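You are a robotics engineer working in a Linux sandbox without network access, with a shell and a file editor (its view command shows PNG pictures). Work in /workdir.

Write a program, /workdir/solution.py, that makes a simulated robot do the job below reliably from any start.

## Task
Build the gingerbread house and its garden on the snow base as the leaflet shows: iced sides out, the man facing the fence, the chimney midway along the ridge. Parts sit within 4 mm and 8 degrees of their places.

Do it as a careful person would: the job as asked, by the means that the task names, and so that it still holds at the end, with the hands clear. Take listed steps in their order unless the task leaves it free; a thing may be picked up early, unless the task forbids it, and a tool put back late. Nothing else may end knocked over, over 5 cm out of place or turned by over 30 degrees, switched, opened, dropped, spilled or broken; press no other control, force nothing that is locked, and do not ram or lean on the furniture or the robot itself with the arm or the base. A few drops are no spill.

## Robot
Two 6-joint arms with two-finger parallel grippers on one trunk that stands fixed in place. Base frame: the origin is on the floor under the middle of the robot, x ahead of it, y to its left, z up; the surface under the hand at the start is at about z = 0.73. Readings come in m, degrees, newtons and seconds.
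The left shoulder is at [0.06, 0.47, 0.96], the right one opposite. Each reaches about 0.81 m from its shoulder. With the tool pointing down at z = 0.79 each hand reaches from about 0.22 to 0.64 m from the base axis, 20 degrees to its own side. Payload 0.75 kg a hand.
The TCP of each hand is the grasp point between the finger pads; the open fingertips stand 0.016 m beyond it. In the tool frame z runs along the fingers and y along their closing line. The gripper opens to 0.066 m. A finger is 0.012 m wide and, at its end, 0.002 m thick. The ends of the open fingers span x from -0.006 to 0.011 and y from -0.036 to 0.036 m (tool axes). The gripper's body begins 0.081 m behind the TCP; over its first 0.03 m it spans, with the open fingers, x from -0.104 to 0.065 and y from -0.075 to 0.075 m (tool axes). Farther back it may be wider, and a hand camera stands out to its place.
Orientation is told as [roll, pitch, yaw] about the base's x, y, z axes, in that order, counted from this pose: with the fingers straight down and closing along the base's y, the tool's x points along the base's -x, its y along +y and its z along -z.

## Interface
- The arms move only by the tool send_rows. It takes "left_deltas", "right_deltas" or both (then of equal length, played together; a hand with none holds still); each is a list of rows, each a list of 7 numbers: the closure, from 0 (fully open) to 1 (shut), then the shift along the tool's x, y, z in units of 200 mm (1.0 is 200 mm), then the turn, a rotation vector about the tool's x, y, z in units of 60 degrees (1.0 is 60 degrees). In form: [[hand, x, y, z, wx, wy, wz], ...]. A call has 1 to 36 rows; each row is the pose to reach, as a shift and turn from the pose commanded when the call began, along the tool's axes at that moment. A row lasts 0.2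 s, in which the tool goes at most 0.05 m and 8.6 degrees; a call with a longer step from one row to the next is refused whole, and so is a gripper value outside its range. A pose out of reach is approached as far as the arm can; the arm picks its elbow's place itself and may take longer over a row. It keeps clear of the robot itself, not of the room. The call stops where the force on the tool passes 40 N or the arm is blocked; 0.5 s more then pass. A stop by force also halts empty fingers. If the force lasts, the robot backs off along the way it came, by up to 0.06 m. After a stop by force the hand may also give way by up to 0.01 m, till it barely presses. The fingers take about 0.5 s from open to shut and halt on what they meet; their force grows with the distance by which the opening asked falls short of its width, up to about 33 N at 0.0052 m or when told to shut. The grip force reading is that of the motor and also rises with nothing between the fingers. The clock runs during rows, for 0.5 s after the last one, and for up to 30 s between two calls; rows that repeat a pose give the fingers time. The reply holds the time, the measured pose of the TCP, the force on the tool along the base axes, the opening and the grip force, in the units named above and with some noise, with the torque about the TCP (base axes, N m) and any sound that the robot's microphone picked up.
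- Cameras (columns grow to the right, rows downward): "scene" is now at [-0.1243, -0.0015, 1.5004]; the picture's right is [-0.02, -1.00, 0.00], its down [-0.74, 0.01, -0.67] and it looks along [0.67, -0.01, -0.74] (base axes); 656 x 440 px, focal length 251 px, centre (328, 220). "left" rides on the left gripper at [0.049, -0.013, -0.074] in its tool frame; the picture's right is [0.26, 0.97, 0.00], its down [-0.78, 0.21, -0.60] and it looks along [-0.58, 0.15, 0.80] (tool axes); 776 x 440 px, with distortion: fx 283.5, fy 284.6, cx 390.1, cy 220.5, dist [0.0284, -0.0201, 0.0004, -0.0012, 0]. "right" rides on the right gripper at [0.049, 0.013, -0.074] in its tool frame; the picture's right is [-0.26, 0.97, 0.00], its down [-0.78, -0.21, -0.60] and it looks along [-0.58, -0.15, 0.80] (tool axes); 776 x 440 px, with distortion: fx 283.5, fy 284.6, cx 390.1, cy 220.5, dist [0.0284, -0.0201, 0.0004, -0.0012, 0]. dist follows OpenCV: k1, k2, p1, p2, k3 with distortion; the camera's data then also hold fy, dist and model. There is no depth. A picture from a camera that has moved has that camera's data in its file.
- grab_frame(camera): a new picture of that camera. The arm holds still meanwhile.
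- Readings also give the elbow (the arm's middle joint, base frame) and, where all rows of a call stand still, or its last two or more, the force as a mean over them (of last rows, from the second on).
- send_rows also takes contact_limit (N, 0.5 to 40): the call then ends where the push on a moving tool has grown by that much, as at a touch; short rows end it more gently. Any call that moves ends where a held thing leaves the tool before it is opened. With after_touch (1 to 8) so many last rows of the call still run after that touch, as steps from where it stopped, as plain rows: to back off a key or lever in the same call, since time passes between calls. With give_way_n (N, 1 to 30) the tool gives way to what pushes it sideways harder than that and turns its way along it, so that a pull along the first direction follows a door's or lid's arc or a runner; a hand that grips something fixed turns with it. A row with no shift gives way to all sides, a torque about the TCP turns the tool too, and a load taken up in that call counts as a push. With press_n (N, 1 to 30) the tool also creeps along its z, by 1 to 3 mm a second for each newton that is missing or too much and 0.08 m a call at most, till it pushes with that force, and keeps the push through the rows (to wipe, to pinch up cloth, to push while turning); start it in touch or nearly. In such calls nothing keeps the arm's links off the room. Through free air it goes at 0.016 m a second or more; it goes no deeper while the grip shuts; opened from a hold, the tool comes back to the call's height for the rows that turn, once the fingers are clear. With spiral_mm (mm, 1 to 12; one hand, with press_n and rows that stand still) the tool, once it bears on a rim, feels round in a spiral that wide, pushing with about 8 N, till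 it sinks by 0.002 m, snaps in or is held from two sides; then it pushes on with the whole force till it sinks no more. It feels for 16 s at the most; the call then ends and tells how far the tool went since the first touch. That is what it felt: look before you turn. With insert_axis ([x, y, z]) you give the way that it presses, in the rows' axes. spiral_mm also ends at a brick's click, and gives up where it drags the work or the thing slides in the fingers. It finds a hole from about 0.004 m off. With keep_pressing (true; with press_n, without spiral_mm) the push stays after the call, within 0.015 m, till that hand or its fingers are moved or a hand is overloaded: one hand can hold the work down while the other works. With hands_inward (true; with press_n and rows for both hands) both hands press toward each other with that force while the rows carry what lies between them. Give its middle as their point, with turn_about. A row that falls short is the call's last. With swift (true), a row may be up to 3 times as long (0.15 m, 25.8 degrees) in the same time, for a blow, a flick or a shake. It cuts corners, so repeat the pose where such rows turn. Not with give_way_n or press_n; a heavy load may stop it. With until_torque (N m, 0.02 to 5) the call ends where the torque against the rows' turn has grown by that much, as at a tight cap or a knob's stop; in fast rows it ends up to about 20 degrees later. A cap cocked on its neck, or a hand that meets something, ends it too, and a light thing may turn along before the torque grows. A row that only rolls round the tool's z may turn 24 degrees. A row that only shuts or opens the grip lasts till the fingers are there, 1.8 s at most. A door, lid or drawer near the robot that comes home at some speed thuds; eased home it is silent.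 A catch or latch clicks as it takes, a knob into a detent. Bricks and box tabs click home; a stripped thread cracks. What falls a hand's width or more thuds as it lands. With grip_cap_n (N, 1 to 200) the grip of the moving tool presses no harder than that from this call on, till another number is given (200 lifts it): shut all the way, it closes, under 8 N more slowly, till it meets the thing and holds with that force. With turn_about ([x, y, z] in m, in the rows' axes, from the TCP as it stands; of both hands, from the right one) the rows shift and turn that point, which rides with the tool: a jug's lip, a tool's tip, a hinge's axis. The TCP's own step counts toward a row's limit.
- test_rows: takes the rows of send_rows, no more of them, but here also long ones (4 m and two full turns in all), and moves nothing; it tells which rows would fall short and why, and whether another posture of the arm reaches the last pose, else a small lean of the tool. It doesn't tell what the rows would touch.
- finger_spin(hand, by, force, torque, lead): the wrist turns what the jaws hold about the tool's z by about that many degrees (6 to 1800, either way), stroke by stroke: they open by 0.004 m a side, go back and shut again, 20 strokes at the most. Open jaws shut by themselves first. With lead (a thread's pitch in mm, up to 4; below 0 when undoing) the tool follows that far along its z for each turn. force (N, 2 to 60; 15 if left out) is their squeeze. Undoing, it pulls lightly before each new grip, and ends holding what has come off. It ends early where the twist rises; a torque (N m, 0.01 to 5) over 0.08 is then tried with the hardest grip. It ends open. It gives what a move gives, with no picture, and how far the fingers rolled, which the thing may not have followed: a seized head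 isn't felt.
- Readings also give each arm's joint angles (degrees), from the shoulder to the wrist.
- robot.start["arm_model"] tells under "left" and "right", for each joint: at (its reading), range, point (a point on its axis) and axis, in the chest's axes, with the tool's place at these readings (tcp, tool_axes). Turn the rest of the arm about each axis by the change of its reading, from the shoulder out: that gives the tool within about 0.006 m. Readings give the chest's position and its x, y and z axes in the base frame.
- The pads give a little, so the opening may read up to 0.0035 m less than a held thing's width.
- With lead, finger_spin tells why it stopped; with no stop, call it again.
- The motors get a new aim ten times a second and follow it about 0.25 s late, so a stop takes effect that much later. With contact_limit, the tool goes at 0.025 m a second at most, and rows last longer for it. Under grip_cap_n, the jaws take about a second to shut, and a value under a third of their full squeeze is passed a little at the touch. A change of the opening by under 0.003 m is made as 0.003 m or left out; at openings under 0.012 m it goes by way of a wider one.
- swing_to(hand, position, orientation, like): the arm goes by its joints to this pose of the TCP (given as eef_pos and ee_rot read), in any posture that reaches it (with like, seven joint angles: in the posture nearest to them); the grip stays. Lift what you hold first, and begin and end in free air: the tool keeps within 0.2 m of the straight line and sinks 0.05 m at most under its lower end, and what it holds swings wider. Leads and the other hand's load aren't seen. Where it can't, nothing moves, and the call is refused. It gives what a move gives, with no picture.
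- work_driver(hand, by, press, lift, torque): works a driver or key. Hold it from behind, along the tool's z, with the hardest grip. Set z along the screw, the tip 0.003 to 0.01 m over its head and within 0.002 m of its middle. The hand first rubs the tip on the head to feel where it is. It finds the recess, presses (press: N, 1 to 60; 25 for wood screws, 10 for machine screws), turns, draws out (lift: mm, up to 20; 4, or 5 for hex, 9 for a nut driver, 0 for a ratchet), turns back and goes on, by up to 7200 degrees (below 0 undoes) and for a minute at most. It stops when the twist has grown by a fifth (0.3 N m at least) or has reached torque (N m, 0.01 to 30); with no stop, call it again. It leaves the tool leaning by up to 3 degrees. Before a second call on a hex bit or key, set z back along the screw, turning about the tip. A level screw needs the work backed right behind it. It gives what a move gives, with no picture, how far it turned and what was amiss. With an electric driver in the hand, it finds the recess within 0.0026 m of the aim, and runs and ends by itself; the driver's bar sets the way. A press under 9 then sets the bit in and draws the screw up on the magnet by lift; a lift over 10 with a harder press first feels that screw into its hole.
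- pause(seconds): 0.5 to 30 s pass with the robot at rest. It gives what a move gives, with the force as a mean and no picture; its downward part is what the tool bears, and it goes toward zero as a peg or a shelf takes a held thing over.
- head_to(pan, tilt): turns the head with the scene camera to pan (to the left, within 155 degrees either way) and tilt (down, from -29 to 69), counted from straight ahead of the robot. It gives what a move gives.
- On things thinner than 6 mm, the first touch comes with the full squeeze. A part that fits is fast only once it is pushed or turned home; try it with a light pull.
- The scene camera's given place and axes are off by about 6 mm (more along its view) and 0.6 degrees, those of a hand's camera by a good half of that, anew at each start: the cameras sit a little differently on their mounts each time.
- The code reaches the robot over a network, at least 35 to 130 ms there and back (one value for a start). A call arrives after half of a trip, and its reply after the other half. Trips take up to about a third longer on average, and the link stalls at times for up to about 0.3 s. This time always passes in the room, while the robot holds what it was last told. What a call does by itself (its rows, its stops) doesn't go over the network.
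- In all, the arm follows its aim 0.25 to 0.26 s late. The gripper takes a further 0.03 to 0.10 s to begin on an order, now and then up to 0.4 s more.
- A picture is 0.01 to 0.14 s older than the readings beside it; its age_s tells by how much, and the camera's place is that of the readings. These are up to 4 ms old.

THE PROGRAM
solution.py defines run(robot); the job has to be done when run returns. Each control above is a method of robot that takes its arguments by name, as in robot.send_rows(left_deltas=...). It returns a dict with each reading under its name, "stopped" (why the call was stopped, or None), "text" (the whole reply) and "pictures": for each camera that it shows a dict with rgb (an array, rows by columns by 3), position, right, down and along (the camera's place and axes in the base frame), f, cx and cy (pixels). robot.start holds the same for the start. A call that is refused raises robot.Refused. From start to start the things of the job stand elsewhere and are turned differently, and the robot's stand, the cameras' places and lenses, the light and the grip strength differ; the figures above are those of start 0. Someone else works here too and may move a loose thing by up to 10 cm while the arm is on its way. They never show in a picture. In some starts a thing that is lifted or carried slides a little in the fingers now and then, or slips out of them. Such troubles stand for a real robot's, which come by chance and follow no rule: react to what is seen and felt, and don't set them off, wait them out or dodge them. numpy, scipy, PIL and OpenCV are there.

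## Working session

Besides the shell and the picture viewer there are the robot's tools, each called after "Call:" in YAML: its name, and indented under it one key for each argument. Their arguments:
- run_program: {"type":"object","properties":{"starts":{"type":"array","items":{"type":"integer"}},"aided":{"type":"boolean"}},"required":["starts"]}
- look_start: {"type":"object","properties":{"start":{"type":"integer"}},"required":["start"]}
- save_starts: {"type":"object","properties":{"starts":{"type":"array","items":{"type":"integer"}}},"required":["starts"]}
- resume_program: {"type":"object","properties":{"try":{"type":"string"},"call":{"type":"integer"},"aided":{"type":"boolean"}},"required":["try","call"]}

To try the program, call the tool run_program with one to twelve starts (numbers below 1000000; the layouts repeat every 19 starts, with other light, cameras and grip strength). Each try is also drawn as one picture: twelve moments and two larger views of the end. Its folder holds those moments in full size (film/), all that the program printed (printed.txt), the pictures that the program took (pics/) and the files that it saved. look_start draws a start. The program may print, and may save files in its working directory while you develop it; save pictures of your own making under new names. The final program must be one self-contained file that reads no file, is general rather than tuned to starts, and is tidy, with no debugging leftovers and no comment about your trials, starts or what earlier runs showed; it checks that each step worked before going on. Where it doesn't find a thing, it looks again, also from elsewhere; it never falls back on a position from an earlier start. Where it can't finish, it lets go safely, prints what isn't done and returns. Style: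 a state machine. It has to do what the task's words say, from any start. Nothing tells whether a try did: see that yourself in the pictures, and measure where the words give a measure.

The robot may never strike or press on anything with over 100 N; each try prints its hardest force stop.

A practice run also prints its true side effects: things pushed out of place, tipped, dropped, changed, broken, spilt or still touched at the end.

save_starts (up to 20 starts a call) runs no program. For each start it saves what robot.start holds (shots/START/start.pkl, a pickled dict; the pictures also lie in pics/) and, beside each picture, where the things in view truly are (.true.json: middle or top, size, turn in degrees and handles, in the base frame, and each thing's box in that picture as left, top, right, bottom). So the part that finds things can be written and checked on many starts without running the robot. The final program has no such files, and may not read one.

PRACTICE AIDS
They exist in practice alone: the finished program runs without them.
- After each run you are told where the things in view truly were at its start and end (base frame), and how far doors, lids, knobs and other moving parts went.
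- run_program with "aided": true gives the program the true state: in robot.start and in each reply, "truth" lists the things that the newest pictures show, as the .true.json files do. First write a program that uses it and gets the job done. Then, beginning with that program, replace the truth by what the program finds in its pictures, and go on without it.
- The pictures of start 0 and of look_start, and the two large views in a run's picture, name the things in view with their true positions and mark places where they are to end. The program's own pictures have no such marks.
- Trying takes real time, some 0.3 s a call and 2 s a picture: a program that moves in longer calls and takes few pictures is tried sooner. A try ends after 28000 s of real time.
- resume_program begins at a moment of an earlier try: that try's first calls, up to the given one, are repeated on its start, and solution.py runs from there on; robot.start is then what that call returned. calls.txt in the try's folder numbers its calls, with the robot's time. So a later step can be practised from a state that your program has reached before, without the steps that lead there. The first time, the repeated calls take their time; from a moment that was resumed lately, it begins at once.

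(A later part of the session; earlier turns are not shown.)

```bash
cd /workdir && cat src/h_builder.py; cat src/z_dev.py
```

```text
# ---------------------------------------------------------------- the state machine

PARKED = {name: shift(250, side * 520, 1050) @ pose(FINGERS_DOWN) for name, side in zip(HANDS, (1, -1))}
RESTING = (lying(0.3, 0.1), lying(6, 3), lying(30, 10))
STANDING = (spread(0.2, 0.3), spread(3, 5))
SLIDING = [spread((s, 0.1, s), (s, 2 * s, s / 2)) for s in (0.25, 2.5)] + [spread((7, 0.1, 7), (3, 15, 1.5))]
GRIP_FORCE = {"wall": 20, "front gable": 20, "back gable": 20, "roof": 20, "lollipop": 12}
LIGHT_GRIP_FORCE = 15


def shake(count, degrees):
    """A small circling of the wrist over some rows, which dies away at the end."""
    phase = np.arange(count) * 2 * np.pi / 4.5
    size = np.radians(degrees) * np.clip((count - 1 - np.arange(count)) / 2, 0, 1)
    return np.outer(size * np.cos(phase), np.eye(6)[3]) + np.outer(size * np.sin(phase), np.eye(6)[4])


class Builder:
    """Each state is a method that does one step, checks it and returns the next state."""

    def __init__(self, robot):
        self.world, self.spots = World(), leaflet()
        self.rig = Rig(robot, self.world)
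        self.spot = self.hand = self.part = self.grasp = self.variant = None
        self.slides = self.mishaps = self.jams = 0

    def run(self, state):
        while state:
            try:
                state = state()
            except Blocked as trouble:
                print("blocked:", trouble)
                state = self.back_off
            except Dropped:
                state = self.dropped

    # ---- helpers

    def travel(self, hand, goal, opening=None):
        path = route(self.rig, hand, goal, opening)
        self.rig.play({hand: paced(hand.name, path, 22.0 if hand.held else 35.0)})

    def park(self, hand):
        if gap(hand.tool.world(), PARKED[hand.name])[0] > 60:
            self.travel(hand, PARKED[hand.name])

    def study(self, hand, *things):
        """Takes a picture with a hand's camera; tells whether it shows the last of the things."""
        view, world = self.rig.look(hand), self.world
        if not hand.held and hand.opening > 60 and hand.calibrations < 3:
            hand.calibrations += world.calibrate(view, hand)
        for thing in things:
            if thing is self.hand_load():
                slacks = [about(inverse(thing.local) @ shift(*TIP), slack) for slack in SLIDING]
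            else:
                slacks = STANDING if thing in world.parts else RESTING
            match = world.observe(view, hand.camera, thing, slacks, quality=0.4, support=5.0)
        return match.accepted

    def hand_load(self):
        return self.hand and self.hand.held

    def overlook(self, hand, thing, height=130.0, swivel=0.0, point=(0, 0, 0)):
        point = carry(thing.world(), point)
        point -= 45 * unit((point - SHOULDER[hand.name]) * (1, 1, 0))
        self.rig.set_opening(hand, FULL_OPENING)
        self.travel(hand, above(hand, point, height, swivel), FULL_OPENING)
        return self.study(hand, thing)

    def grip_tool(self, back=0.0):
        """The tool's pose for gripping the part, or so far back from it."""
        tool = taking(self.hand, self.part, self.grasp)[0] @ shift(z=-back)
        return leaned(self.hand, tool, tool[:3, 3], elbow=28.0)[0]

    def grip_depth(self):
        """How far the fingers reach over the part."""
        return TIP[2] - carry(inverse(self.grasp.tool), self.part.hull.corners)[:, 2].min()

    def seat(self, back=0.0):
        """The part's pose so far back from where it is to be let go."""
        place = self.world.base.world() @ shift(*self.spot.drift()) @ self.variant
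        return place @ shift(*-self.spot.way * back) @ self.spot.let_go

    def seat_tool(self, back):
        tool = self.seat(back) @ inverse(self.part.local)
        return leaned(self.hand, tool, carry(self.seat(back), self.spot.lead), elbow=24.0)[0]

    def short_of_seat(self):
        """How far the held part's lead is from its seat: along its way in, and across it."""
        miss = carry(inverse(self.seat()) @ self.part.world(), self.spot.lead) - self.spot.lead
        return -miss @ self.spot.way, np.linalg.norm(np.cross(miss, self.spot.way))

    def study_seat(self):
        """Looks at the part and its place with both hands' cameras; tells whether one sees the part."""
        things = [self.world.base, *[mate.part for mate in self.spot.mates], self.part]
        return any([self.study(hand, *things) for hand in (self.world.other(self.hand), self.hand)])

    # ---- states

    def survey(self):
        """Finds the mat, the racks and the base, and calibrates both arms on them."""
        world, rig = self.world, self.rig
        rig.play({hand: paced(name, [hand.joints.read, hand.solve(PARKED[name])], 40.0)
                  for name, hand in world.hands.items()})
        view, world.base.located = rig.look_around(), False
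        for thing in (world.mat, *world.racks.values()):
            world.observe(view, world.scene, thing, quality=0.3)
        guesses = [world.mat.world() @ shift(z=BASE_THICKNESS) @ turn(Z, yaw) for yaw in range(0, 360, 20)]
        if not world.hunt(view, world.scene, world.base, guesses, lying(45, 7)):
            return self.finish
        for hand, rack in zip(world.hands.values(), world.racks.values()):
            self.overlook(hand, rack, 200.0)
            self.overlook(hand, world.base, 150.0, 35.0)
            self.overlook(hand, world.base, 110.0, -35.0)
            self.park(hand)
        return self.choose

    def choose(self):
        """Takes up the leaflet's next step, with the part and the grasp that suit it best."""
        world = self.world
        self.spot = next((spot for spot in self.spots if not spot.done and spot.tries < 3
                          and all(mate.done for mate in spot.mates)), None)
        if self.spot is None:
            return self.finish
        self.hand = world.hands[self.spot.hand]
        distance, angle = gap(world.base.world(), stage(world, self.spot.hand))
        if (distance > 25 or angle > 10) and self.slides < 8:
            return self.slide_base
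        used = [spot.part for spot in self.spots if spot.done]
        parts = [part for part in world.parts if part.name == self.spot.kind and part not in used and part.located]
        parts = [part for part in parts if part.parent is world.base] or parts
        plans = [(*plan_transfer(world, part, self.spot, self.spots), part) for part in parts]
        cost, self.grasp, self.variant, self.part = min(plans, key=lambda plan: plan[0], default=(np.inf, None, None, None))
        self.spot.part = self.part
        self.spot.tries += 1
        return self.choose if cost == np.inf else self.post

    def slide_base(self):
        """Turns and shifts the base toward where the hand that builds next can reach all places."""
        world, rig = self.world, self.rig
        self.slides += 1
        path, pins = plan_slide(world, stage(world, self.spot.hand), self.spots)
        for pin in pins:
            self.park(pin.hand)
        for pin in pins:
            rig.set_opening(pin.hand, 0.0)
            for height in (45, 16):
                self.travel(pin.hand, shift(z=height) @ pin.tool(world.base.world()))
                self.study(pin.hand, world.base)
            over = shift(z=10) @ pin.tool(world.base.world())
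            rig.settle(pin.hand, over, TIP, (2, 1, 3))
            rig.glide(pin.hand, shift(z=-13) @ over, pace=4.0, free=False)
        path = [world.base.world() @ inverse(path[0]) @ base for base in path]
        rig.play({pin.hand: [pin.hand.solve(shift(z=-2.5) @ pin.tool(base)) for base in path] for pin in pins}, False)
        world.base.settle(world.mat, inverse(world.mat.world()) @ path[-1], lying(8, 4))
        rig.play({pin.hand: paced(pin.hand.name, rig.line(pin.hand, shift(z=35) @ pin.hand.tool.world()), 8.0)
                  for pin in pins})
        for pin in pins:
            self.study(pin.hand, world.base)
        for pin in pins:
            self.park(pin.hand)
        return self.choose

    def post(self):
        """Sends the working hand to the part, and the other one to where it can watch the place."""
        hand, watcher, spot = self.hand, self.world.other(self.hand), self.spot
        self.rig.set_opening(hand, self.grasp.width + 16)
        self.travel(hand, self.grip_tool(self.grip_depth() + 45), self.grasp.width + 16)
        tools = [self.seat(back) @ self.grasp.tool for back in (spot.depth + 6, 0, spot.hover + 40)]
        tools.append(tools[1] @ shift(z=-self.grip_depth() - 20))
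        vantage = plan_watch(self.world, hand, self.part, self.seat(spot.depth + 6), tools)
        self.rig.set_opening(watcher, FULL_OPENING)
        if gap(vantage, watcher.tool.world())[0] > 1:
            self.travel(watcher, vantage, FULL_OPENING)
        self.study(watcher, self.world.base, *[mate.part for mate in spot.mates])
        return self.approach

    def approach(self):
        """Looks at the part from above and from just over it."""
        hand, part = self.hand, self.part
        seen = self.study(hand, part.parent, part)
        self.travel(hand, self.grip_tool(self.grip_depth() + 8), self.grasp.width + 16)
        if self.study(hand, part.parent, part):
            return self.grip
        part.located = False
        return self.choose

    def grip(self):
        """Closes on the part, lifts it clear and sees how it sits between the fingers."""
        hand, part, rig = self.hand, self.part, self.rig
        tool = self.grip_tool()
        rig.glide(hand, tool @ shift(z=-6), pace=8.0)
        rig.glide(hand, tool, pace=4.0)
        rig.settle(hand, tool, TIP, (1.5, 1.2, 1.5), 2)
        rig.grip(hand, 0.0, grip_cap_n=GRIP_FORCE.get(part.name, LIGHT_GRIP_FORCE))
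        if not max(2.5, self.grasp.width - 7) < hand.opening < self.grasp.width + 5:
            rig.grip(hand, self.grasp.width + 16)
            rig.glide(hand, self.grip_tool(self.grip_depth() + 20), pace=8.0)
            return self.choose
        planned = self.grasp.tool @ shift(*TIP)
        actual = to_twist(inverse(planned) @ inverse(part.world()) @ hand.tool.world() @ shift(*TIP))
        actual *= (1, 0, 1, 1, 1, 1) if part.name == "lollipop" else (1, 0, 1, 0, 1, 0)
        held = planned @ from_twist(actual)
        out = -part.world()[:3, :3] @ self.spot.way if part.parent is self.world.base else Z
        part.settle(hand.tool, shift(*TIP) @ inverse(held), spread((1.2, 0.3, 1.2), (2, 2, 1)), held)
        hand.held = part
        rig.glide(hand, shift(*out * (38 if part.name == "lollipop" else 22)) @ hand.tool.world(), pace=6.0)
        self.study(hand, part)
        self.jams = 0
        return self.bring

    def bring(self):
        """Carries the part to over its place."""
        hand, spot, world = self.hand, self.spot, self.world
        held = Grasp(inverse(self.part.local), self.grasp.width, 0.0)
        obstacles = Obstacles(scenery(world, [self.part] + partners(spot, self.spots)))
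        if placing(hand, world.base.world(), spot, held, obstacles, only=self.variant)[0] == np.inf:
            self.variant = placing(hand, world.base.world(), spot, held, obstacles)[1]
        if self.variant is None:
            raise Blocked("cannot place")
        self.travel(hand, self.seat_tool(spot.hover))
        self.study_seat()
        return self.align

    def align(self):
        """Lines the part up by eye, just short of where it engages."""
        hand, spot, rig = self.hand, self.spot, self.rig
        if spot.hover > spot.depth + 25 and not self.jams:
            rig.glide(hand, self.seat_tool(spot.hover - 5), pace=5.0)
        rig.glide(hand, self.seat_tool(spot.depth + 6), pace=5.0)
        self.study_seat()
        for back in (3, 2.5, 2):
            rig.glide(hand, self.seat_tool(spot.depth + back), pace=3.0)
            if self.short_of_seat()[1] < 0.8:
                break
        return self.insert

    def insert(self):
        """Eases the part home in short pushes with a slight shake, and sees whether it is home."""
        hand, spot, rig = self.hand, self.spot, self.rig
        stalls, left = 0, self.short_of_seat()[0]
        while left > 0.7 and stalls < 2:
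            entering = left > spot.depth - 4 or stalls
            path = paced(hand.name, rig.line(hand, self.seat_tool(max(left - 8, -1.5))), 1.0 if entering else 2.5)
            path += path[-1:] * 6 * stalls
            rig.play({hand: path}, False, shake(len(path), (0.3 + 0.15 * (self.jams + stalls)) * bool(entering)))
            before, left = left, self.short_of_seat()[0]
            stalls = stalls + 1 if left > before - 3 else 0
        self.world.belief.loosen(self.world.base, lying(0.7, 0.3))
        self.study_seat()
        self.jams += 1
        left = self.short_of_seat()[0]
        if left < 2.5 or self.jams > 4:
            return self.release
        return self.insert if left < spot.depth - 4 and self.jams % 2 else self.align

    def release(self):
        """Opens the fingers a little and draws them off the part."""
        hand, part, rig = self.hand, self.part, self.rig
        obstacles = Obstacles(scenery(self.world, [part]))
        opening = next((self.grasp.width + more for more in (14, 11)
                        if obstacles.clearance(gripper(hand.tool.world(), self.grasp.width + more)) > 2),
                       self.grasp.width + 7)
        hand.held = None
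        part.settle(self.world.base, shift(*self.spot.drift()) @ self.variant, spread(1.2, 2.5), shift(*self.spot.lead))
        rig.grip(hand, opening)
        tool = hand.tool.world() @ shift(z=-self.grip_depth() - 15)
        rig.glide(hand, leaned(hand, tool, tool[:3, 3], elbow=26.0)[0], pace=6.0)
        return self.inspect

    def inspect(self):
        """Checks that the part sits as the leaflet shows."""
        self.part.located = self.study_seat()
        distance, angle = self.spot.error(self.part.local)
        self.spot.done = self.part.located and distance < 3.5 and angle < 6.5
        return self.choose

    def dropped(self):
        part, self.hand.held = self.hand.held, None
        part.located = False
        self.rig.grip(self.hand, FULL_OPENING)
        self.study(self.hand, self.world.base)
        self.rig.look_around()
        return self.choose

    def back_off(self):
        self.mishaps += 1
        if self.mishaps > 3 or self.hand_load():
            return None
        for hand in self.world.hands.values():
            tool = shift(z=40) @ hand.tool.world()
            self.rig.glide(hand, leaned(hand, tool, tool[:3, 3], elbow=26.0)[0])
            self.park(hand)
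        return self.choose

    def finish(self):
        for hand in self.world.hands.values():
            self.park(hand)
        for spot in self.spots:
            if not spot.done:
                print("not done:", spot.name)


def run(robot):
    builder = Builder(robot)
    builder.run(builder.survey)


# ================================================================ development recorder
import pickle, time, traceback, sys, builtins
np.set_printoptions(precision=1, suppress=True, linewidth=200)
LOG = dict(calls=[], obs=[], states=[], frames=[])
TRUTH = {}
NOTES = []
_T0 = time.time()
_out = None


def print(*a, **k):
    global _out
    if _out is None: _out = open('trace.txt', 'w')
    builtins.print(*a, file=_out, flush=True)
    if a and str(a[0]).startswith(('blocked', 'not done')): NOTES.append('%s %s' % (TAP.n, ' '.join(map(str, a))[:60]))


class Tap:
    def __init__(s, robot):
        s.robot, s.start, s.Refused, s.n, s.t = robot, robot.start, robot.Refused, 0, 0
        LOG['start'] = s.strip(robot.start)

    def strip(s, r):
        r = dict(r)
        if r.get('pictures'): r['pictures'] = {c: {k: v for k, v in p.items() if k != 'rgb'} for c, p in r['pictures'].items()}
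        return r

    def __getattr__(s, name):
        if name.startswith('__'): raise AttributeError(name)
        def f(**kw):
            r = getattr(s.robot, name)(**kw); s.n += 1; s.t = r.get('t', s.t)
            LOG['calls'].append((name, kw, s.strip(r)))
            if r.get('truth'): TRUTH['now'] = r['truth']
            if r.get('stopped'): print('   STOP', s.n, r['stopped']); NOTES.append('%d STOP %s' % (s.n, r['stopped'][15:70]))
            for l in r.get('text', '').split('\n'):
                if 'heard' in l: print('   TEXT', s.n, l); NOTES.append('%d %s' % (s.n, l[:30]))
            return r
        return f


def _brief(M): return np.r_[M[:3, 3], np.degrees(to_twist(M)[3:])]


def _true_error(spot, truth):
    """True offset of the part nearest to a spot, in the base's frame: x y z, yaw, tilt."""
    b = [t for t in truth if t['name'] == 'snow base']
    if not b: return None
    B = shift(*np.array(b[0]['centre']) * 1000 + (0, 0, 8)) @ turn(Z, b[0]['yaw'])
    key = {'wall': 'side wall', 'man': 'gingerbread man'}.get(spot.kind, spot.kind)
    pts = np.vstack([p.cloud(5.0) for p in SHAPES[spot.kind]]); want = carry(spot.local, (pts.min(0) + pts.max(0)) / 2)
    c = [(np.linalg.norm(d), d, t) for t in truth if key in t['name'] for d in [carry(inverse(B), np.array(t['centre']) * 1000) - want]]
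    if not c: return None
    n, d, t = min(c, key=lambda e: e[0])
    return np.r_[d, wrap(2 * (t['yaw'] - b[0]['yaw'] - heading(spot.local))) / 2 * (spot.kind != 'lollipop'), t['tilt']]


def _wrap_observe():
    old = World.observe
    def observe(self, view, camera, thing, *a, **k):
        before = inverse(camera.world()) @ thing.world()
        m = old(self, view, camera, thing, *a, **k)
        d = _brief(inverse(before @ shift(*thing.middle)) @ m.place @ shift(*thing.middle))
        who = next((n[0] for n, h in self.hands.items() if h.camera is camera), 's')
        print('      #%d%s %s %s q%.2f s%.0f/%.0f z%.1f' % (TAP.n, who, thing.name, 'ok' if m.accepted else 'NO', m.quality, m.support, m.expected_support, m.surprise), d)
        px = m.outline.project(m.place)[0] if len(m.outline.points) else np.zeros((0, 2))
        LOG['obs'].append(dict(n=TAP.n, name=thing.name, px=px.astype(np.float32), fit=getattr(m, 'fitting', None), place=m.place, before=before, ok=m.accepted, q=m.quality, prior=m.prior,
                               cam=camera.world(), held=thing.parent in [h.tool for h in self.hands.values()], parent=getattr(thing.parent, 'name', None),
                               others=[(t.name, inverse(camera.world()) @ t.world()) for t in self.things if t is not thing and t.located],
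                               hands=[(inverse(camera.world()) @ h.tool.world(), h.opening) for h in self.hands.values()]))
        return m
    World.observe = observe


def _snapshot(b):
    return pickle.dumps((b.world, b.spots, {k: v for k, v in b.__dict__.items() if k not in ('rig', 'world', 'spots')}, {k: v for k, v in b.rig.__dict__.items() if k != 'robot'}))


def _wrap_state(name):
    old = getattr(Builder, name)
    def state(self, *a):
        print('%s [%s] call %d t=%.0f real=%.0f cpu=%.0f' % (name.upper(), self.spot and self.spot.name, TAP.n, TAP.t, time.time() - _T0, time.process_time()))
        LOG['states'].append((name, self.spot and self.spot.name, TAP.n))
        r = old(self, *a)
        if name == 'choose' and self.grasp is not None: print('    grasp', _brief(self.grasp.tool), round(self.grasp.cost, 1))
        if name in ('grip', 'bring', 'align', 'insert') and self.hand.held: print('    held', _brief(inverse(self.grasp.tool @ shift(*TIP)) @ inverse(self.part.local) @ shift(*TIP)), round(self.hand.opening, 1))
        if name == 'inspect' and self.part.parent is self.world.base:
            mine = carry(self.part.local, self.part.middle) - carry(self.spot.nearest(self.part.local), self.part.middle)
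            print('    RESULT', self.spot.name, self.spot.done, 'jams', self.jams, np.array(self.spot.error(self.part.local)), mine, 'true', _true_error(self.spot, TRUTH.get('now', [])))
            if not self.spot.done or self.jams > 1: NOTES.append('%d %s jams%d%s' % (TAP.n, self.spot.name, self.jams, '' if self.spot.done else ' BAD'))
        if name in ('survey', 'slide_base'): print('    base', _brief(self.world.base.world()), [np.degrees(h.joints.offset) for h in self.world.hands.values()], [(t['centre'], t['yaw']) for t in TRUTH.get('now', []) if 'base' in t['name']][:1])
        return r
    state.__name__ = name
    setattr(Builder, name, state)


def _wrap_short():
    old = Builder.short_of_seat
    def short(self):
        r = old(self); seat = self.seat() @ shift(*self.spot.lead)
        print('      seat #%d' % TAP.n, _brief(inverse(seat) @ self.part.world() @ shift(*self.spot.lead)), LOG['calls'][-1][2].get(self.hand.name + '_contact_force', ''))
        return r
    Builder.short_of_seat = short


def run(robot):
    global TAP
    TAP = Tap(robot); _wrap_observe(); _wrap_short()
    src = Builder.__dict__
    names = list(src)
    for name in names[names.index('survey'):]:
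        if callable(src[name]) and not name.startswith('_'): _wrap_state(name)
    b = Builder(TAP)
    try:
        b.run(globals().get('dev_setup', lambda b: None)(b) or b.survey)
    except Exception:
        print(traceback.format_exc()); NOTES.append(traceback.format_exc()[-300:])
    finally:
        try:
            TAP.grab_frame(camera='scene')
            errs = {s.name: _true_error(s, TRUTH.get('now', [])) for s in b.spots}
            for k, e in errs.items(): print('FINAL', k, e)
            bad = [k for k, e in errs.items() if e is not None and (np.linalg.norm(e[:3]) > 4 or abs(e[3]) > 8 or abs(e[4] - 45 * ('roof' in k)) > 8)]
        except Exception: bad = ['?']
        pickle.dump(LOG, open('log.pkl', 'wb'))
        builtins.print('NOTES', '; '.join(NOTES)[:900]); builtins.print('OFF', bad, 'calls', TAP.n, 't', TAP.t, 'real %.0f cpu %.0f' % (time.time() - _T0, time.process_time()))
```

```bash
cd /workdir && cat dev.py show.py tr.py sub.py; ls runs runs/013* | head -40; cat exp/dry.py
```

```text
import glob,pickle,time,os
_d=os.path.dirname(os.path.abspath(__file__))
for _f in sorted(glob.glob(_d+'/src/[a-y]_*.py')): exec(compile(open(_f).read(),_f,'exec'))
np.set_printoptions(precision=2,suppress=True,linewidth=200)
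def save(n,im): cv2.imwrite('/workdir/tmp/'+n,np.ascontiguousarray(im[:,:,::-1]))
def canvas(view,k=2): return cv2.resize(view.rgb.astype(np.uint8),None,fx=k,fy=k,interpolation=cv2.INTER_CUBIC)
def draw(im,m,k=2):
    px=m.outline.project(m.place)[0]; fit=getattr(m,'fitting',np.zeros(len(px),bool))
    if len(fit)!=len(px): fit=np.zeros(len(px),bool)
    for p,f in zip(px,fit): cv2.circle(im,tuple(int(v) for v in np.rint(((p+.5)*k-.5)*8)),8,(0,255,0) if f else (255,0,255),-1,cv2.LINE_AA,3)
def tile(ims,nc,flip=False):
    ims=[np.ascontiguousarray(i[::-1,::-1]) if flip else i for i in ims]
    while len(ims)%nc: ims.append(ims[0]*0)
    return np.vstack([np.hstack(ims[r:r+nc]) for r in range(0,len(ims),nc)])
def info(m): return 'q%.2f s%.0f/%.0f z%.1f'%(m.quality,m.support,m.expected_support,getattr(m,'surprise',-1))
def brief(M): return np.r_[M[:3,3],np.degrees(to_twist(M)[3:])]
def rectify(v,CO,ext,res,z=0):
    U,V=np.meshgrid(np.arange(ext[0],ext[1],res),np.arange(ext[3],ext[2],-res)); pc=carry(CO,np.stack([U,V,U*0+z],-1))
    uv=v.pixels(pc).astype(np.float32); uv[(pc[...,2]<10)|(np.abs(pc[...,:2]).max(-1)>1.7*pc[...,2])]=-10
    return cv2.remap(v.rgb.astype(np.uint8),uv[...,0],uv[...,1],cv2.INTER_CUBIC)
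def grid(im,ext,res,step=10):
    im=np.ascontiguousarray(im); o=im.copy()
    for u in np.arange(np.ceil(ext[0]/step)*step,ext[1],step):
        x=int(round((u-ext[0])/res)); cv2.line(o,(x,0),(x,9999),(0,255,255),1)
        for a in (im,o): cv2.putText(a,'%d'%u,(x+2,12),0,0.4,(255,255,0),1)
    for w in np.arange(np.ceil(ext[2]/step)*step,ext[3],step):
        y=int(round((ext[3]-w)/res)); cv2.line(o,(0,y),(9999,y),(0,255,255),1)
        for a in (im,o): cv2.putText(a,'%d'%w,(2,y-2),0,0.4,(255,255,0),1)
    return cv2.addWeighted(im,0.7,o,0.3,0)
import json
class Run:
    def __init__(s,name):
        s.name=name; s.L=pickle.load(open(f'/workdir/runs/{name}/log.pkl','rb')); s.calls=s.L['calls']; s.obs=s.L['obs']
        fs=sorted([f for f in glob.glob(f'/workdir/runs/{name}/pics/*.png') if '/000_' not in f],key=lambda f:int(f.split('/')[-1].split('_')[0]))
        s.files=dict(zip([i+1 for i,c in enumerate(s.calls) if c[0]=='grab_frame'],fs))
    def camera(s,n): return s.calls[n-1][1]['camera']
    def picture(s,n): return dict(s.calls[n-1][2]['pictures'][s.camera(n)],rgb=cv2.imread(s.files[n])[:,:,::-1])
    def view(s,n): return View(s.picture(n))
    def state(s,n): return [x for x in s.L['states'] if x[2]<n][-1][:2]
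PIECES=dict(SHAPES,base=base_shape(),mat=[Slab(rectangle(0,0,*MAT_SIZE),-8,0,MAT,step=8)],**{k:v[1] for k,v in RACKS.items()})
def others_of(o): return [(p,PIECES[n]) for n,p in o['others']]+[x for t,op in o['hands'] for x in gripper(t,op)]
import sys,pickle,cv2,numpy as np,glob
# show.py run n1,n2,... [scale] [cols] [crop x0,y0,x1,y1 | auto] [raw]
run=sys.argv[1]; L=pickle.load(open(f'runs/{run}/log.pkl','rb'))
ids=[int(t) for t in sys.argv[2].split(',')]; k=float(sys.argv[3]) if len(sys.argv)>3 else 1; nc=int(sys.argv[4]) if len(sys.argv)>4 else 2
crop=[int(t) for t in sys.argv[5].split(',')] if len(sys.argv)>5 and sys.argv[5]!='-' else None
ims=[]; files=dict(zip([i+1 for i,c in enumerate(L['calls']) if c[0]=='grab_frame'],sorted([f for f in glob.glob(f'runs/{run}/pics/*.png') if '/000_' not in f],key=lambda f:int(f.split('/')[-1].split('_')[0]))))
for n in ids:
    f=files[n]; im=cv2.imread(f); scene='scene' in f
    im=(255*(im/255.)**0.8).astype(np.uint8)
    im=cv2.resize(im,None,fx=k,fy=k,interpolation=cv2.INTER_CUBIC if k>=1 else cv2.INTER_AREA)
    if 'raw' not in sys.argv:
      for o in L['obs']:
        if o['n']==n:
            fit=o['fit'] if o['fit'] is not None and len(o['fit'])==len(o['px']) else np.zeros(len(o['px']),bool)
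            for p,g in zip(o['px'],fit): cv2.circle(im,tuple(int(v) for v in np.rint(((p+.5)*k-.5)*8)),int(4+2*k),((0,255,0) if o['ok'] else (255,255,0)) if g else (255,0,255),-1,cv2.LINE_AA,3)
    if not scene: im=np.ascontiguousarray(im[::-1,::-1])
    im=cv2.copyMakeBorder(im,0,0,0,int(776*k+.5)-im.shape[1],cv2.BORDER_CONSTANT)
    if crop: im=np.ascontiguousarray(im[int(crop[1]*k):int(crop[3]*k),int(crop[0]*k):int(crop[2]*k)])
    cv2.putText(im,str(n),(5,18),0,0.55,(0,255,255),1); ims.append(im)
while len(ims)%nc: ims.append(ims[0]*0)
cv2.imwrite('tmp/m.png',np.vstack([np.hstack(ims[r:r+nc]) for r in range(0,len(ims),nc)]))
import sys,re
# tr.py run first last [nobase]
run,a,b=sys.argv[1],int(sys.argv[2]),int(sys.argv[3]); n=0
for l in open(f'runs/{run}/trace.txt'):
    m=re.search(r'call (\d+)|#(\d+)',l)
    if m: n=int(m.group(1) or m.group(2))
    if a<=n<=b and not ('nobase' in sys.argv and re.search(r'#\d+\w (base|plate rack|garden rack) ok',l)):
        print(re.sub(r' t=.*','',re.sub(r' +',' ',l.rstrip())).replace('[ ','[').replace('-0. ','0 ').replace('. ',' ')[:170])
def sub(f,a,b):
    f='/workdir/src/'+f; s=open(f).read(); assert s.count(a)==1,(f,a,s.count(a)); open(f,'w').write(s.replace(a,b))
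def between(f,a,b,new):
    f='/workdir/src/'+f; s=open(f).read(); i=s.index(a); j=s.index(b,i) if b else len(s); open(f,'w').write(s[:i]+new+s[j:])
runs:
002_start14
003_start14
004_start14
005_start14
006_start14
007_start14
008_start1
008_start2
008_start3
009_start4
010_start4
011_start2
012_start18
012_start2
012_start4
012_start5
012_start7
012_start8
013_start13
013_start18
013_start2
013_start4
013_start7
013_start8

runs/013_start13:
calls.txt
film
film.png
log.pkl
pics
printed.txt
solution.py
trace.txt

runs/013_start18:
calls.txt
film
film.png
"""Dry run on a kinematic fake robot with perfect, stubbed vision.  dry.py dx [extra file]"""
import sys,os,pickle,time; sys.path.insert(0,'/workdir'); os.chdir('/workdir/tmp')
import solution as S; from solution import *
from builtins import print
S0=pickle.load(open('/workdir/shots/2/start.pkl','rb'))
dx=float(sys.argv[1]); yaw=float(sys.argv[2]) if len(sys.argv)>2 else -117
S.lag=lambda hand,q,way: np.zeros(6)
class Fake:
    Refused=KeyError
    def __init__(s):
        s.q={h:read_joints(S0,h) for h in HANDS}; s.o=dict.fromkeys(HANDS,66.); s.t=0; s.start=dict(s.rep(),pictures=S0['pictures'])
    def rep(s):
        r=dict(stopped=None,text='',t=s.t)
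        for h in HANDS:
            M=forward(h,s.q[h]); r[h+'_eef_pos']=M[:3,3]/1000; r[h+'_ee_rot']=Rotation.from_matrix(M[:3,:3]@FINGERS_DOWN).as_euler('xyz',degrees=True)
            r[h+'_joint angles']=np.insert(np.degrees(s.q[h]*JOINT_SIGNS[h]),2,0); r[h+'_opening']=s.o[h]/1000; r[h+'_contact_force']=np.zeros(3)
        return r
    def send_rows(s,**k):
        for h in HANDS:
            if h+'_deltas' in k:
                c=prev=forward(h,s.q[h]); rows=k[h+'_deltas']; s.t+=0.2*len(rows)+.5
                for r in rows:
                    M=c@from_twist(np.array(r[1:])*np.repeat([200,np.radians(60)],3)); d=gap(prev,M); prev=M
                    if d[0]>50 or d[1]>8.6: print('STEP',d)
                    q=backward(h,M)
                    if joint_margin(q)<-4: print('RANGE',h,None if q is None else np.degrees(q).round())
                s.q[h]=q; want=66*(1-r[0])
                if want>0 or s.o[h]>0 and not (B[0].world.hands[h].held): s.o[h]=want
                if want==0 and 'grip_cap_n' in k: s.o[h]=B[0].grasp.width
        return s.rep()
    def head_to(s,**k): return s.rep()
    def pause(s,**k): return s.rep()
    def grab_frame(s,camera):
        p=dict(S0['pictures'][camera])
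        if camera!='scene':
            C=forward(camera,s.q[camera])@camera_mount(camera); p.update(position=C[:3,3]/1000,right=C[:3,0],down=C[:3,1],along=C[:3,2])
        return dict(s.rep(),pictures={camera:p})
B=[]
def observe(self,view,camera,thing,*a,**k):
    place=inverse(camera.world())@thing.world(); m=Match.__new__(Match); m.place=place; m.prior=m.covariance=np.eye(6); m.accepted=True; m.quality=m.merit=1; m.surprise=0
    m.outline=Outline(view,place,thing.pieces,self.surroundings(camera,thing),limit=60); m.support=m.expected_support=m.outline.weight.sum(); return m
def hunt(self,view,camera,thing,*a,**k):
    self.mat.local=shift(484+dx,32,738); thing.local=shift(-35,-35,16)@turn(Z,yaw); thing.located=True; return True
World.observe=observe; World.hunt=hunt; World.calibrate=lambda *a: True
old=getattr(S,'dev_setup',lambda b: None)
def setup(b): B.append(b); return old(b)
S.dev_setup=setup
S.run(Fake())
```

```bash
cd /workdir && for s in 2 4 7 8 13 18; do echo == $s; grep -E "STOP|TEXT|blocked|RESULT" runs/013_start$s/trace.txt | grep -vE "RESULT.*True jams 1 " | cut -c1-170; done
```

```text
== 2
    RESULT left wall True jams 2 [0.8 0.7] [ 0.1 -0.7 -0.1] true [ 0.8 -0.5  0.5  0.   0. ]
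    RESULT left roof panel False jams 5 [5.4 4.1] [ 4.5  0.2 -3. ] true [-92.8   4.6 -83.6   3.   90. ]
   STOP 265 stopped in row 1 (left hand): the force on the tool passed its limit at 45 N (the readings are from after the stop); the commanded pose is now the measured on
blocked: stopped in row 1 (left hand): the force on the tool passed its limit at 45 N (the readings are from after the stop); the commanded pose is now the measured one
   STOP 400 stopped in row 4 (right hand): the force on the tool passed its limit at 40 N (the readings are from after the stop) (hand on the other arm); the commanded po
blocked: stopped in row 4 (right hand): the force on the tool passed its limit at 40 N (the readings are from after the stop) (hand on the other arm); the commanded pose 
== 4
    RESULT right roof panel False jams 1 [6.7 8.8] [ 4.6 -3.6  3.2] true [ 4.6 -0.9  2.4  0.  38. ]
    RESULT left lollipop False jams 1 [5.  6.5] [-1.1 -4.8  0.2] true [-2.2 -4.6  0.5 -0.   8. ]
    RESULT left lollipop False jams 1 [3.7 6.6] [-3.5  1.  -0.2] true [-3.5 -0.3  0.5 -0.   7. ]
    RESULT left lollipop False jams 2 [3.9 5.6] [-1.4 -3.6  0.4] true [-1.5 -3.9  0.5 -0.   7. ]
    RESULT right lollipop False jams 1 [ 5.8 12.1] [-4.5 -3.6  0.5] true [-1.7 -3.7  0.5 -0.   8. ]
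    RESULT right lollipop False jams 1 [4.3 5.8] [1.7 3.9 0.6] true [0.7 4.  0.5 0.  7. ]
    RESULT right lollipop False jams 1 [3.7 8.2] [-3.4  1.3  0.3] true [-3.6  1.4  0.5 -0.   7. ]
== 7
   STOP 332 stopped in row 6 (right hand): the force on the tool passed its limit at 40 N (the readings are from after the stop) (hand on the other arm); the commanded po
blocked: stopped in row 6 (right hand): the force on the tool passed its limit at 40 N (the readings are from after the stop) (hand on the other arm); the commanded pose 
== 8
    RESULT front gable False jams 1 [3.9 0.4] [-1.1 -0.4  3.7] true [ 0.6 -0.1  1.   0.   1. ]
blocked: no clear way
    RESULT right roof panel False jams 1 [3.2 6.8] [ 2.8 -0.9  1.1] true [ 31.6  -5.5 -42.6   0.   16. ]
   STOP 300 stopped in row 10 (right hand): the held thing left the tool; the commanded pose is now the measured one
   TEXT 300 heard: thud
    RESULT left pointed tree half False jams 1 [4.3 1.1] [1.  0.8 4.1] true [2.3 0.3 0.  0.  0. ]
    RESULT right lollipop False jams 1 [5.3 7.2] [-0.6  5.3 -0.2] true [-1.4  4.8  0.5  0.   8. ]
    RESULT right lollipop False jams 1 [3.6 4.8] [ 1.5 -3.3 -0.4] true [ 1.2 -2.4  0.5  0.   7. ]
    RESULT right lollipop True jams 3 [1.9 2.2] [-0.4 -1.8 -0. ] true [-0.9 -1.6  0.5  0.   4. ]
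    RESULT man True jams 5 [1.9 1.3] [ 0.8 -0.8  1.5] true [ 1.6 -0.6  0.5  1.   1. ]
== 13
    RESULT right wall True jams 2 [0.5 0.9] [ 0.3  0.5 -0.1] true [ 0.6 -0.3  0.5  0.   0. ]
    RESULT left roof panel False jams 5 [5.2 2.5] [-2.7  3.5 -2.8] true [-54.2  -6.1 -53.6   0.   46. ]
blocked: no clear way
blocked: no clear way
blocked: no clear way
    RESULT right forked tree half True jams 2 [1.3 0.3] [ 0.5  1.2 -0.2] true [-0.9  2.2  0.   0.   0. ]
    RESULT left pointed tree half False jams 5 [1. 0.] [ 0.7 -0.7  0. ] true [ -1.9  79.2 -12.    2.  108. ]
    RESULT left lollipop False jams 2 [0. 0.] [0. 0. 0.] true [ 449.5 -186.7   -4.5    0.     0. ]
    RESULT man True jams 4 [0.6 1.3] [-0.6 -0.   0.1] true [-0.6 -0.3  0.5  1.   0. ]
   STOP 556 stopped in row 8 (right hand): the arm was blocked (hand on the other arm); the commanded pose is now the measured one
blocked: stopped in row 8 (right hand): the arm was blocked (hand on the other arm); the commanded pose is now the measured one
== 18
    RESULT front gable False jams 1 [3.8 1.2] [-2.3 -0.2  3. ] true [-0.3 -0.1  0.   1.   0. ]
    RESULT left roof panel False jams 1 [4.1 2.1] [ 1.4 -3.6  1.3] true [-0.5 -0.6 -0.6  0.  45. ]
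blocked: no clear way
```

```bash
cd /workdir && ls runs/013_start2/film | head -30; python3 tr.py 013_start2 150 270 nobase | cut -c1-130 | head -150
```

```text
00_0s.png
01_23s.png
02_66s.png
03_94s.png
04_119s.png
05_164s.png
06_211s.png
07_301s.png
08_379s.png
09_473s.png
10_659s.png
11_672s.png
 seat #150 [1.2 36.3 0.2 -0.1 -0.2 0.1] [0.2, 0.1, 0.7]
 seat #151 [0.2 33 1.1 -0.1 -0.2 0 ] [2.1, -1.0, 0.6]
 seat #152 [-0.1 33.6 1.3 -0.2 0 0.1] [1.5, -1.0, -3.8]
 held [0 -0.3 1.9 0.1 -0.6 0.2] 6.3
INSERT [front gable] call 152
 seat #152 [-0.1 33.6 1.3 -0.2 0 0.1] [1.5, -1.0, -3.8]
 seat #153 [0.8 25.7 -0.3 0.2 0 0.2] [0.0, -0.8, 1.2]
 seat #154 [0.8 18.8 -0.7 0.3 0.1 0.2] [0.2, 0.0, 1.8]
 seat #155 [1.3 11.4 0.3 0 0.2 0 ] [0.7, 0.1, 1.3]
 seat #156 [0.7 4.2 -0.8 0.2 0.3 0.2] [-0.1, -1.5, 1.0]
 seat #157 [0.9 0 -1.1 0.2 0.3 0.2] [-0.5, -0.6, 4.0]
 #158r wall ok q1.00 s8/9 z1.8 [-0.4 -0.2 -0.4 -0.1 0.3 0.1]
 #158r wall NO q0.90 s4/6 z1.0 [0.1 -0.1 0.2 0 0.3 0 ]
 #158r front gable ok q0.94 s77/81 z1.2 [0 -0.3 0.6 -0.1 0 0 ]
 #159l wall ok q0.81 s16/19 z2.0 [0.3 -0.2 -0.1 -0.1 0.7 0.2]
 #159l wall ok q0.99 s7/8 z1.2 [0 0.1 0.1 0 0.4 -0.1]
 #159l front gable ok q0.71 s20/27 z0.8 [-0.5 -0.6 0.3 -0.4 -0.6 0.7]
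 seat #159 [0.3 -1 0 -0.4 -0.2 0.8]
 held [-1 -0.2 1.1 -0.6 0.1 -0.3] 6.3
RELEASE [front gable] call 159
INSPECT [front gable] call 161
 #162r wall ok q1.00 s8/8 z0.8 [0.1 0.2 0.2 0.1 -0.1 -0.1]
 #162r wall NO q0.93 s4/5 z0.5 [0.1 -0.1 0.1 0 0.1 0 ]
 #162r front gable ok q0.93 s86/93 z0.5 [0.5 -0.3 0 0.3 0.3 -0.2]
 #163l wall ok q0.81 s13/16 z0.7 [0.2 -0.1 -0.1 -0.1 0.1 0 ]
 #163l wall ok q0.96 s11/11 z0.7 [0 0.1 0.1 0.1 0.2 0.1]
 #163l front gable ok q0.63 s17/30 z2.1 [0.1 0.1 -0.1 -0.5 -0.4 0.1]
 RESULT front gable True jams 1 [1.7 0.2] [1.1 1.3 -0.2] true [1.1 1 0 1 0 ]
CHOOSE [front gable] call 163
 grasp [3.4 90.1 0 88.4 -19.6 -19.6] 0.6
POST [left roof panel] call 163
 #166r back gable ok q0.85 s29/34 z0.8 [0.3 -0.2 -0.1 -0.1 0 -0.1]
 #166r front gable ok q0.94 s99/106 z2.6 [0 -0.1 -0.4 0.4 0.1 0.1]
APPROACH [left roof panel] call 166
 #167l roof ok q0.94 s27/36 z0.6 [0.2 -0.2 0.5 0.6 -0.4 0 ]
 #169l roof ok q0.91 s33/41 z1.4 [0.1 0.1 -0.2 0.5 0 0.1]
GRIP [left roof panel] call 169
 #174l roof ok q0.64 s23/31 z0.7 [0.6 -0.4 -0.1 0.2 0.5 0.8]
 held [-0.4 0 0 0 -1 0.5] 6.0
BRING [left roof panel] call 174
 #176r back gable ok q0.90 s33/37 z0.6 [0 -0.1 -0.2 -0.1 0 0 ]
 #176r front gable ok q0.93 s96/105 z1.4 [0 -0.1 -0.2 0.2 0 0 ]
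 #176r roof ok q0.84 s18/21 z1.5 [-0.3 0.1 0.8 -0.7 0.1 -0.2]
 #177l back gable ok q0.81 s81/102 z3.1 [-0.4 2.1 -2 -0.6 0.5 -0.3]
 #177l front gable NO q0.00 s0/0 z0.0 [0 0 0 0 0 0.]
 #177l roof ok q0.98 s31/31 z1.2 [0 0.2 0.1 -0.1 -0.2 0.1]
 held [0.4 -0.2 -0.2 0.4 -0.4 0.1] 6.0
ALIGN [left roof panel] call 177
 #179r back gable ok q0.92 s34/37 z0.7 [-0.3 -0.1 0.1 0.1 0.1 0.2]
 #179r front gable ok q0.92 s96/104 z0.7 [0 -0.1 -0.2 -0.1 0.1 0 ]
 #179r roof ok q0.86 s17/20 z0.5 [-0.2 0.1 0 0 0 0 ]
 #180l back gable ok q0.83 s75/89 z1.2 [0.2 0.3 -0.1 -0.3 0.3 -0.1]
 #180l front gable NO q0.00 s0/0 z0.0 [0 0 0 0 0 0.]
 #180l roof ok q1.00 s32/31 z0.8 [-0.1 0 -0.2 0.2 -0.1 -0.1]
 seat #181 [-20.8 -21.3 63.6 10.1 18.1 7.4] [-2.9, 3.4, -0.9]
 seat #182 [-20.1 -22.4 64 10.2 18.4 7.8] [-4.8, 5.4, 0.2]
 seat #183 [-18.4 -24.2 64.2 10.4 19.1 7.9] [-3.3, 4.9, -0.2]
 held [0.8 -0.2 -0.6 0.3 -0.3 0.1] 5.7
INSERT [left roof panel] call 183
 seat #183 [-18.4 -24.2 64.2 10.4 19.1 7.9] [-3.3, 4.9, -0.2]
 seat #185 [-15.8 -24.5 80 10.4 20 8.3] [2.8, -3.2, -1.5]
 seat #187 [-11.8 -24.8 102.8 13.9 24.5 9.7] [-2.7, 3.7, -0.2]
 #188r back gable ok q0.90 s30/33 z0.7 [-0.2 -0.2 0.1 0.1 0.1 0.2]
 #188r front gable ok q0.93 s97/104 z0.8 [0 -0.1 -0.1 0 0.2 0 ]
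 #188r roof ok q0.87 s18/21 z1.0 [0.2 -0.2 -0.2 0.3 0 0.3]
 #189l base NO q0.00 s0/0 z0.0 [0 0 0 0 0 0.]
 #189l back gable NO q0.00 s0/0 z0.0 [0 0 0 0 0 0.]
 #189l front gable NO q0.00 s0/0 z0.0 [0 0 0 0 0 0.]
 #189l roof ok q0.93 s30/32 z1.3 [-0.1 0 -0.3 0.4 -0.2 -0.2]
 seat #189 [-11.9 -24.7 103 14.4 24.6 9.7]
 held [0.9 -0.2 -0.7 -0.3 -0.4 0.2] 5.7
ALIGN [left roof panel] call 189
 #191r back gable ok q0.91 s30/33 z0.3 [0 -0.1 0.1 0.1 0 0 ]
 #191r front gable ok q0.93 s96/104 z0.4 [0 0 -0.1 0 -0.1 0 ]
 #191r roof ok q0.87 s26/30 z0.7 [0.2 0.1 -0.1 0 0.1 -0.3]
 #192l back gable ok q0.77 s51/68 z1.3 [-0.5 0.6 -0.2 0 -0.4 0 ]
 #192l front gable NO q0.00 s0/0 z0.0 [0 0 0 0 0 0.]
 #192l roof ok q0.91 s31/35 z0.3 [0 0 0 0 0 0.1]
 seat #193 [-24.9 -5.6 33.5 8.5 14.6 5.7] [3.3, -5.2, -0.8]
 seat #194 [-24 -3.3 32.6 8.1 13.7 5.2] [1.5, -3.6, -0.3]
 seat #195 [-22.1 -5.1 30.7 7.5 13 5 ] [1.8, -2.4, -1.0]
 held [1 -0.1 -0.5 -0.3 -0.3 0.1] 5.7
INSERT [left roof panel] call 195
 seat #195 [-22.1 -5.1 30.7 7.5 13 5 ] [1.8, -2.4, -1.0]
 seat #196 [-23.8 -7.7 35.1 7.7 14.6 5.7] [0.5, -0.9, -1.9]
 seat #198 [-28.3 -11.3 42 7.9 16.8 5.9] [-0.8, 2.4, -2.2]
 #199r back gable ok q0.91 s31/34 z0.4 [-0.1 -0.1 0 0.1 0 0.1]
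 #199r front gable ok q0.94 s98/104 z0.3 [0.1 0 0 0.1 0 0 ]
 #199r roof ok q0.97 s21/22 z0.7 [0 -0.2 0.3 -0.1 0.1 0 ]
 #200l back gable ok q0.81 s117/145 z1.0 [0.1 0 -0.3 0.1 0.2 0.2]
 #200l front gable NO q0.00 s0/0 z0.0 [0 0 0 0 0 0.]
 #200l roof ok q0.88 s29/35 z0.7 [0 0.1 -0.1 0.2 -0.1 -0.1]
 seat #200 [-29 -10.8 42.3 7.9 16.9 5.7]
 held [1 -0.1 -0.5 -0.4 -0.1 0.1] 5.7
ALIGN [left roof panel] call 200
 #202r back gable ok q0.90 s31/34 z0.3 [-0.1 -0.1 0 0.1 -0.1 0 ]
 #202r front gable ok q0.93 s97/104 z0.3 [0 0 0.1 0 0 0 ]
 #202r roof ok q0.94 s21/22 z0.9 [0.3 -0.2 0.2 -0.2 0 0 ]
 #203l back gable ok q0.78 s114/146 z1.0 [-0.2 -0.1 -0.2 0.1 -0.4 -0.1]
 #203l front gable NO q0.00 s0/0 z0.0 [0 0 0 0 0 0.]
 #203l roof ok q0.95 s32/33 z0.4 [0 0 -0.1 0.1 -0.1 0 ]
 seat #204 [-13.7 -11.4 14.9 1.9 5.1 2.5] [5.3, -6.8, -0.5]
 seat #205 [-13.1 -11 15.1 1.9 5.5 2.5] [1.1, -1.6, -1.0]
 seat #206 [-13.5 -8 15.6 2.4 5.8 2.5] [3.1, -5.3, -0.4]
 held [0.7 -0.1 -0.5 -0.4 -0.1 0.1] 6.0
INSERT [left roof panel] call 206
 seat #206 [-13.5 -8 15.6 2.4 5.8 2.5] [3.1, -5.3, -0.4]
 seat #207 [-15.5 -5.9 16.3 2.8 6.2 2.1] [2.6, -3.7, 0.4]
 seat #208 [-16.8 -10.1 15.8 2.2 6 2.1] [1.4, -1.2, -1.1]
 #209r back gable ok q0.95 s10/10 z1.0 [0.4 -0.2 0.1 0 0 -0.1]
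 #209r front gable ok q0.93 s96/103 z1.8 [0.3 -0.1 0.4 -0.1 -0.1 -0.1]
 #209r roof ok q0.65 s10/15 z1.4 [-0.2 0 0.5 -0.2 -0.3 -0.2]
 #210l back gable ok q0.81 s61/95 z1.3 [0.3 -0.3 -0.2 -0.2 -0.5 -0.1]
 #210l front gable NO q0.00 s0/0 z0.0 [0 0 0 0 0 0.]
 #210l roof ok q0.90 s29/32 z2.1 [0.3 0 0.1 -0.1 -0.3 0.8]
 seat #210 [-16.5 -9.7 16.5 1.9 5.5 2.6]
 held [0.8 -0.2 -0.6 -0.3 -0.5 -0.4] 6.0
ALIGN [left roof panel] call 210
 #212r back gable ok q0.91 s10/10 z0.2 [0 -0.1 0 0 0 0 ]
 #212r front gable ok q0.93 s97/104 z1.0 [-0.2 0 0.1 -0.1 0 0 ]
 #212r roof ok q0.68 s11/16 z0.4 [0.1 0 0 -0.1 0.1 0.1]
 #213l back gable ok q0.87 s56/87 z0.9 [-0.1 -0.4 0.1 0.1 -0.1 0 ]
 #213l front gable NO q0.00 s0/1 z0.0 [0 0 0 0 0 0.]
 #213l roof ok q0.90 s28/33 z0.4 [-0.2 0 -0.1 0 0 -0.2]
 seat #214 [-12.1 -8.7 19.3 1.6 5.5 1.8] [4.2, -6.3, -2.0]
 seat #215 [-11.6 -8.8 18.9 1.6 5.6 1.7] [4.1, -6.5, -2.2]
 seat #216 [-11.1 -10.8 17.9 1.4 5.5 1.6] [4.9, -6.3, -1.1]
 held [0.7 -0.1 -0.6 -0.3 -0.5 -0.4] 5.7
INSERT [left roof panel] call 216
 seat #216 [-11.1 -10.8 17.9 1.4 5.5 1.6] [4.9, -6.3, -1.1]
 seat #217 [-10.3 -7.8 19.8 1.2 5 1.8] [2.7, -3.4, -1.2]
 seat #218 [-10.8 -12.1 22.7 1.1 5.9 2.4] [2.0, -4.3, -1.9]
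 #219r back gable ok q0.89 s13/14 z0.2 [0 -0.1 0 0.1 0 0 ]
 #219r front gable ok q0.91 s95/104 z0.7 [0 0 0.2 0 0.1 0 ]
 #219r roof ok q0.76 s13/18 z1.4 [0.4 0 -0.3 -0.1 0.3 0.3]
 #220l back gable ok q0.85 s48/59 z0.7 [-0.2 0.2 -0.2 0 -0.1 0 ]
 #220l front gable NO q0.00 s0/2 z0.0 [0 0 0 0 0 0.]
 #220l roof ok q0.90 s29/34 z1.3 [-0.2 0 -0.1 0.2 0.1 -0.4]
 seat #220 [-10.9 -12.1 22.5 1.1 6.4 2.2]
 held [0.6 -0.1 -0.5 -0.3 -0.3 -0.2] 5.7
ALIGN [left roof panel] call 220
 #222r back gable ok q0.92 s17/17 z0.4 [0.1 0.1 0.1 0.1 0 0 ]
 #222r front gable ok q0.92 s96/104 z0.3 [0 0 0.1 0 0 0 ]
 #222r roof ok q0.72 s13/19 z0.5 [0 0 0 -0.1 0.1 0 ]
 #223l back gable ok q0.89 s59/73 z1.0 [0 -0.4 0.2 0.2 0 0.1]
 #223l front gable NO q0.00 s0/2 z0.0 [0 0 0 0 0 0.]
 #223l roof ok q0.97 s31/32 z0.8 [0 0.1 -0.1 0.2 0 0 ]
 seat #224 [-10.4 -14.6 27.3 1.3 7.4 3 ] [2.8, -5.1, -2.1]
 seat #225 [-10.2 -12.9 26.7 1.5 7 2.9] [0.5, -0.7, -2.9]
 seat #226 [-9.4 -11.4 26.7 1.5 6.9 2.9] [1.0, -2.9, -1.4]
```

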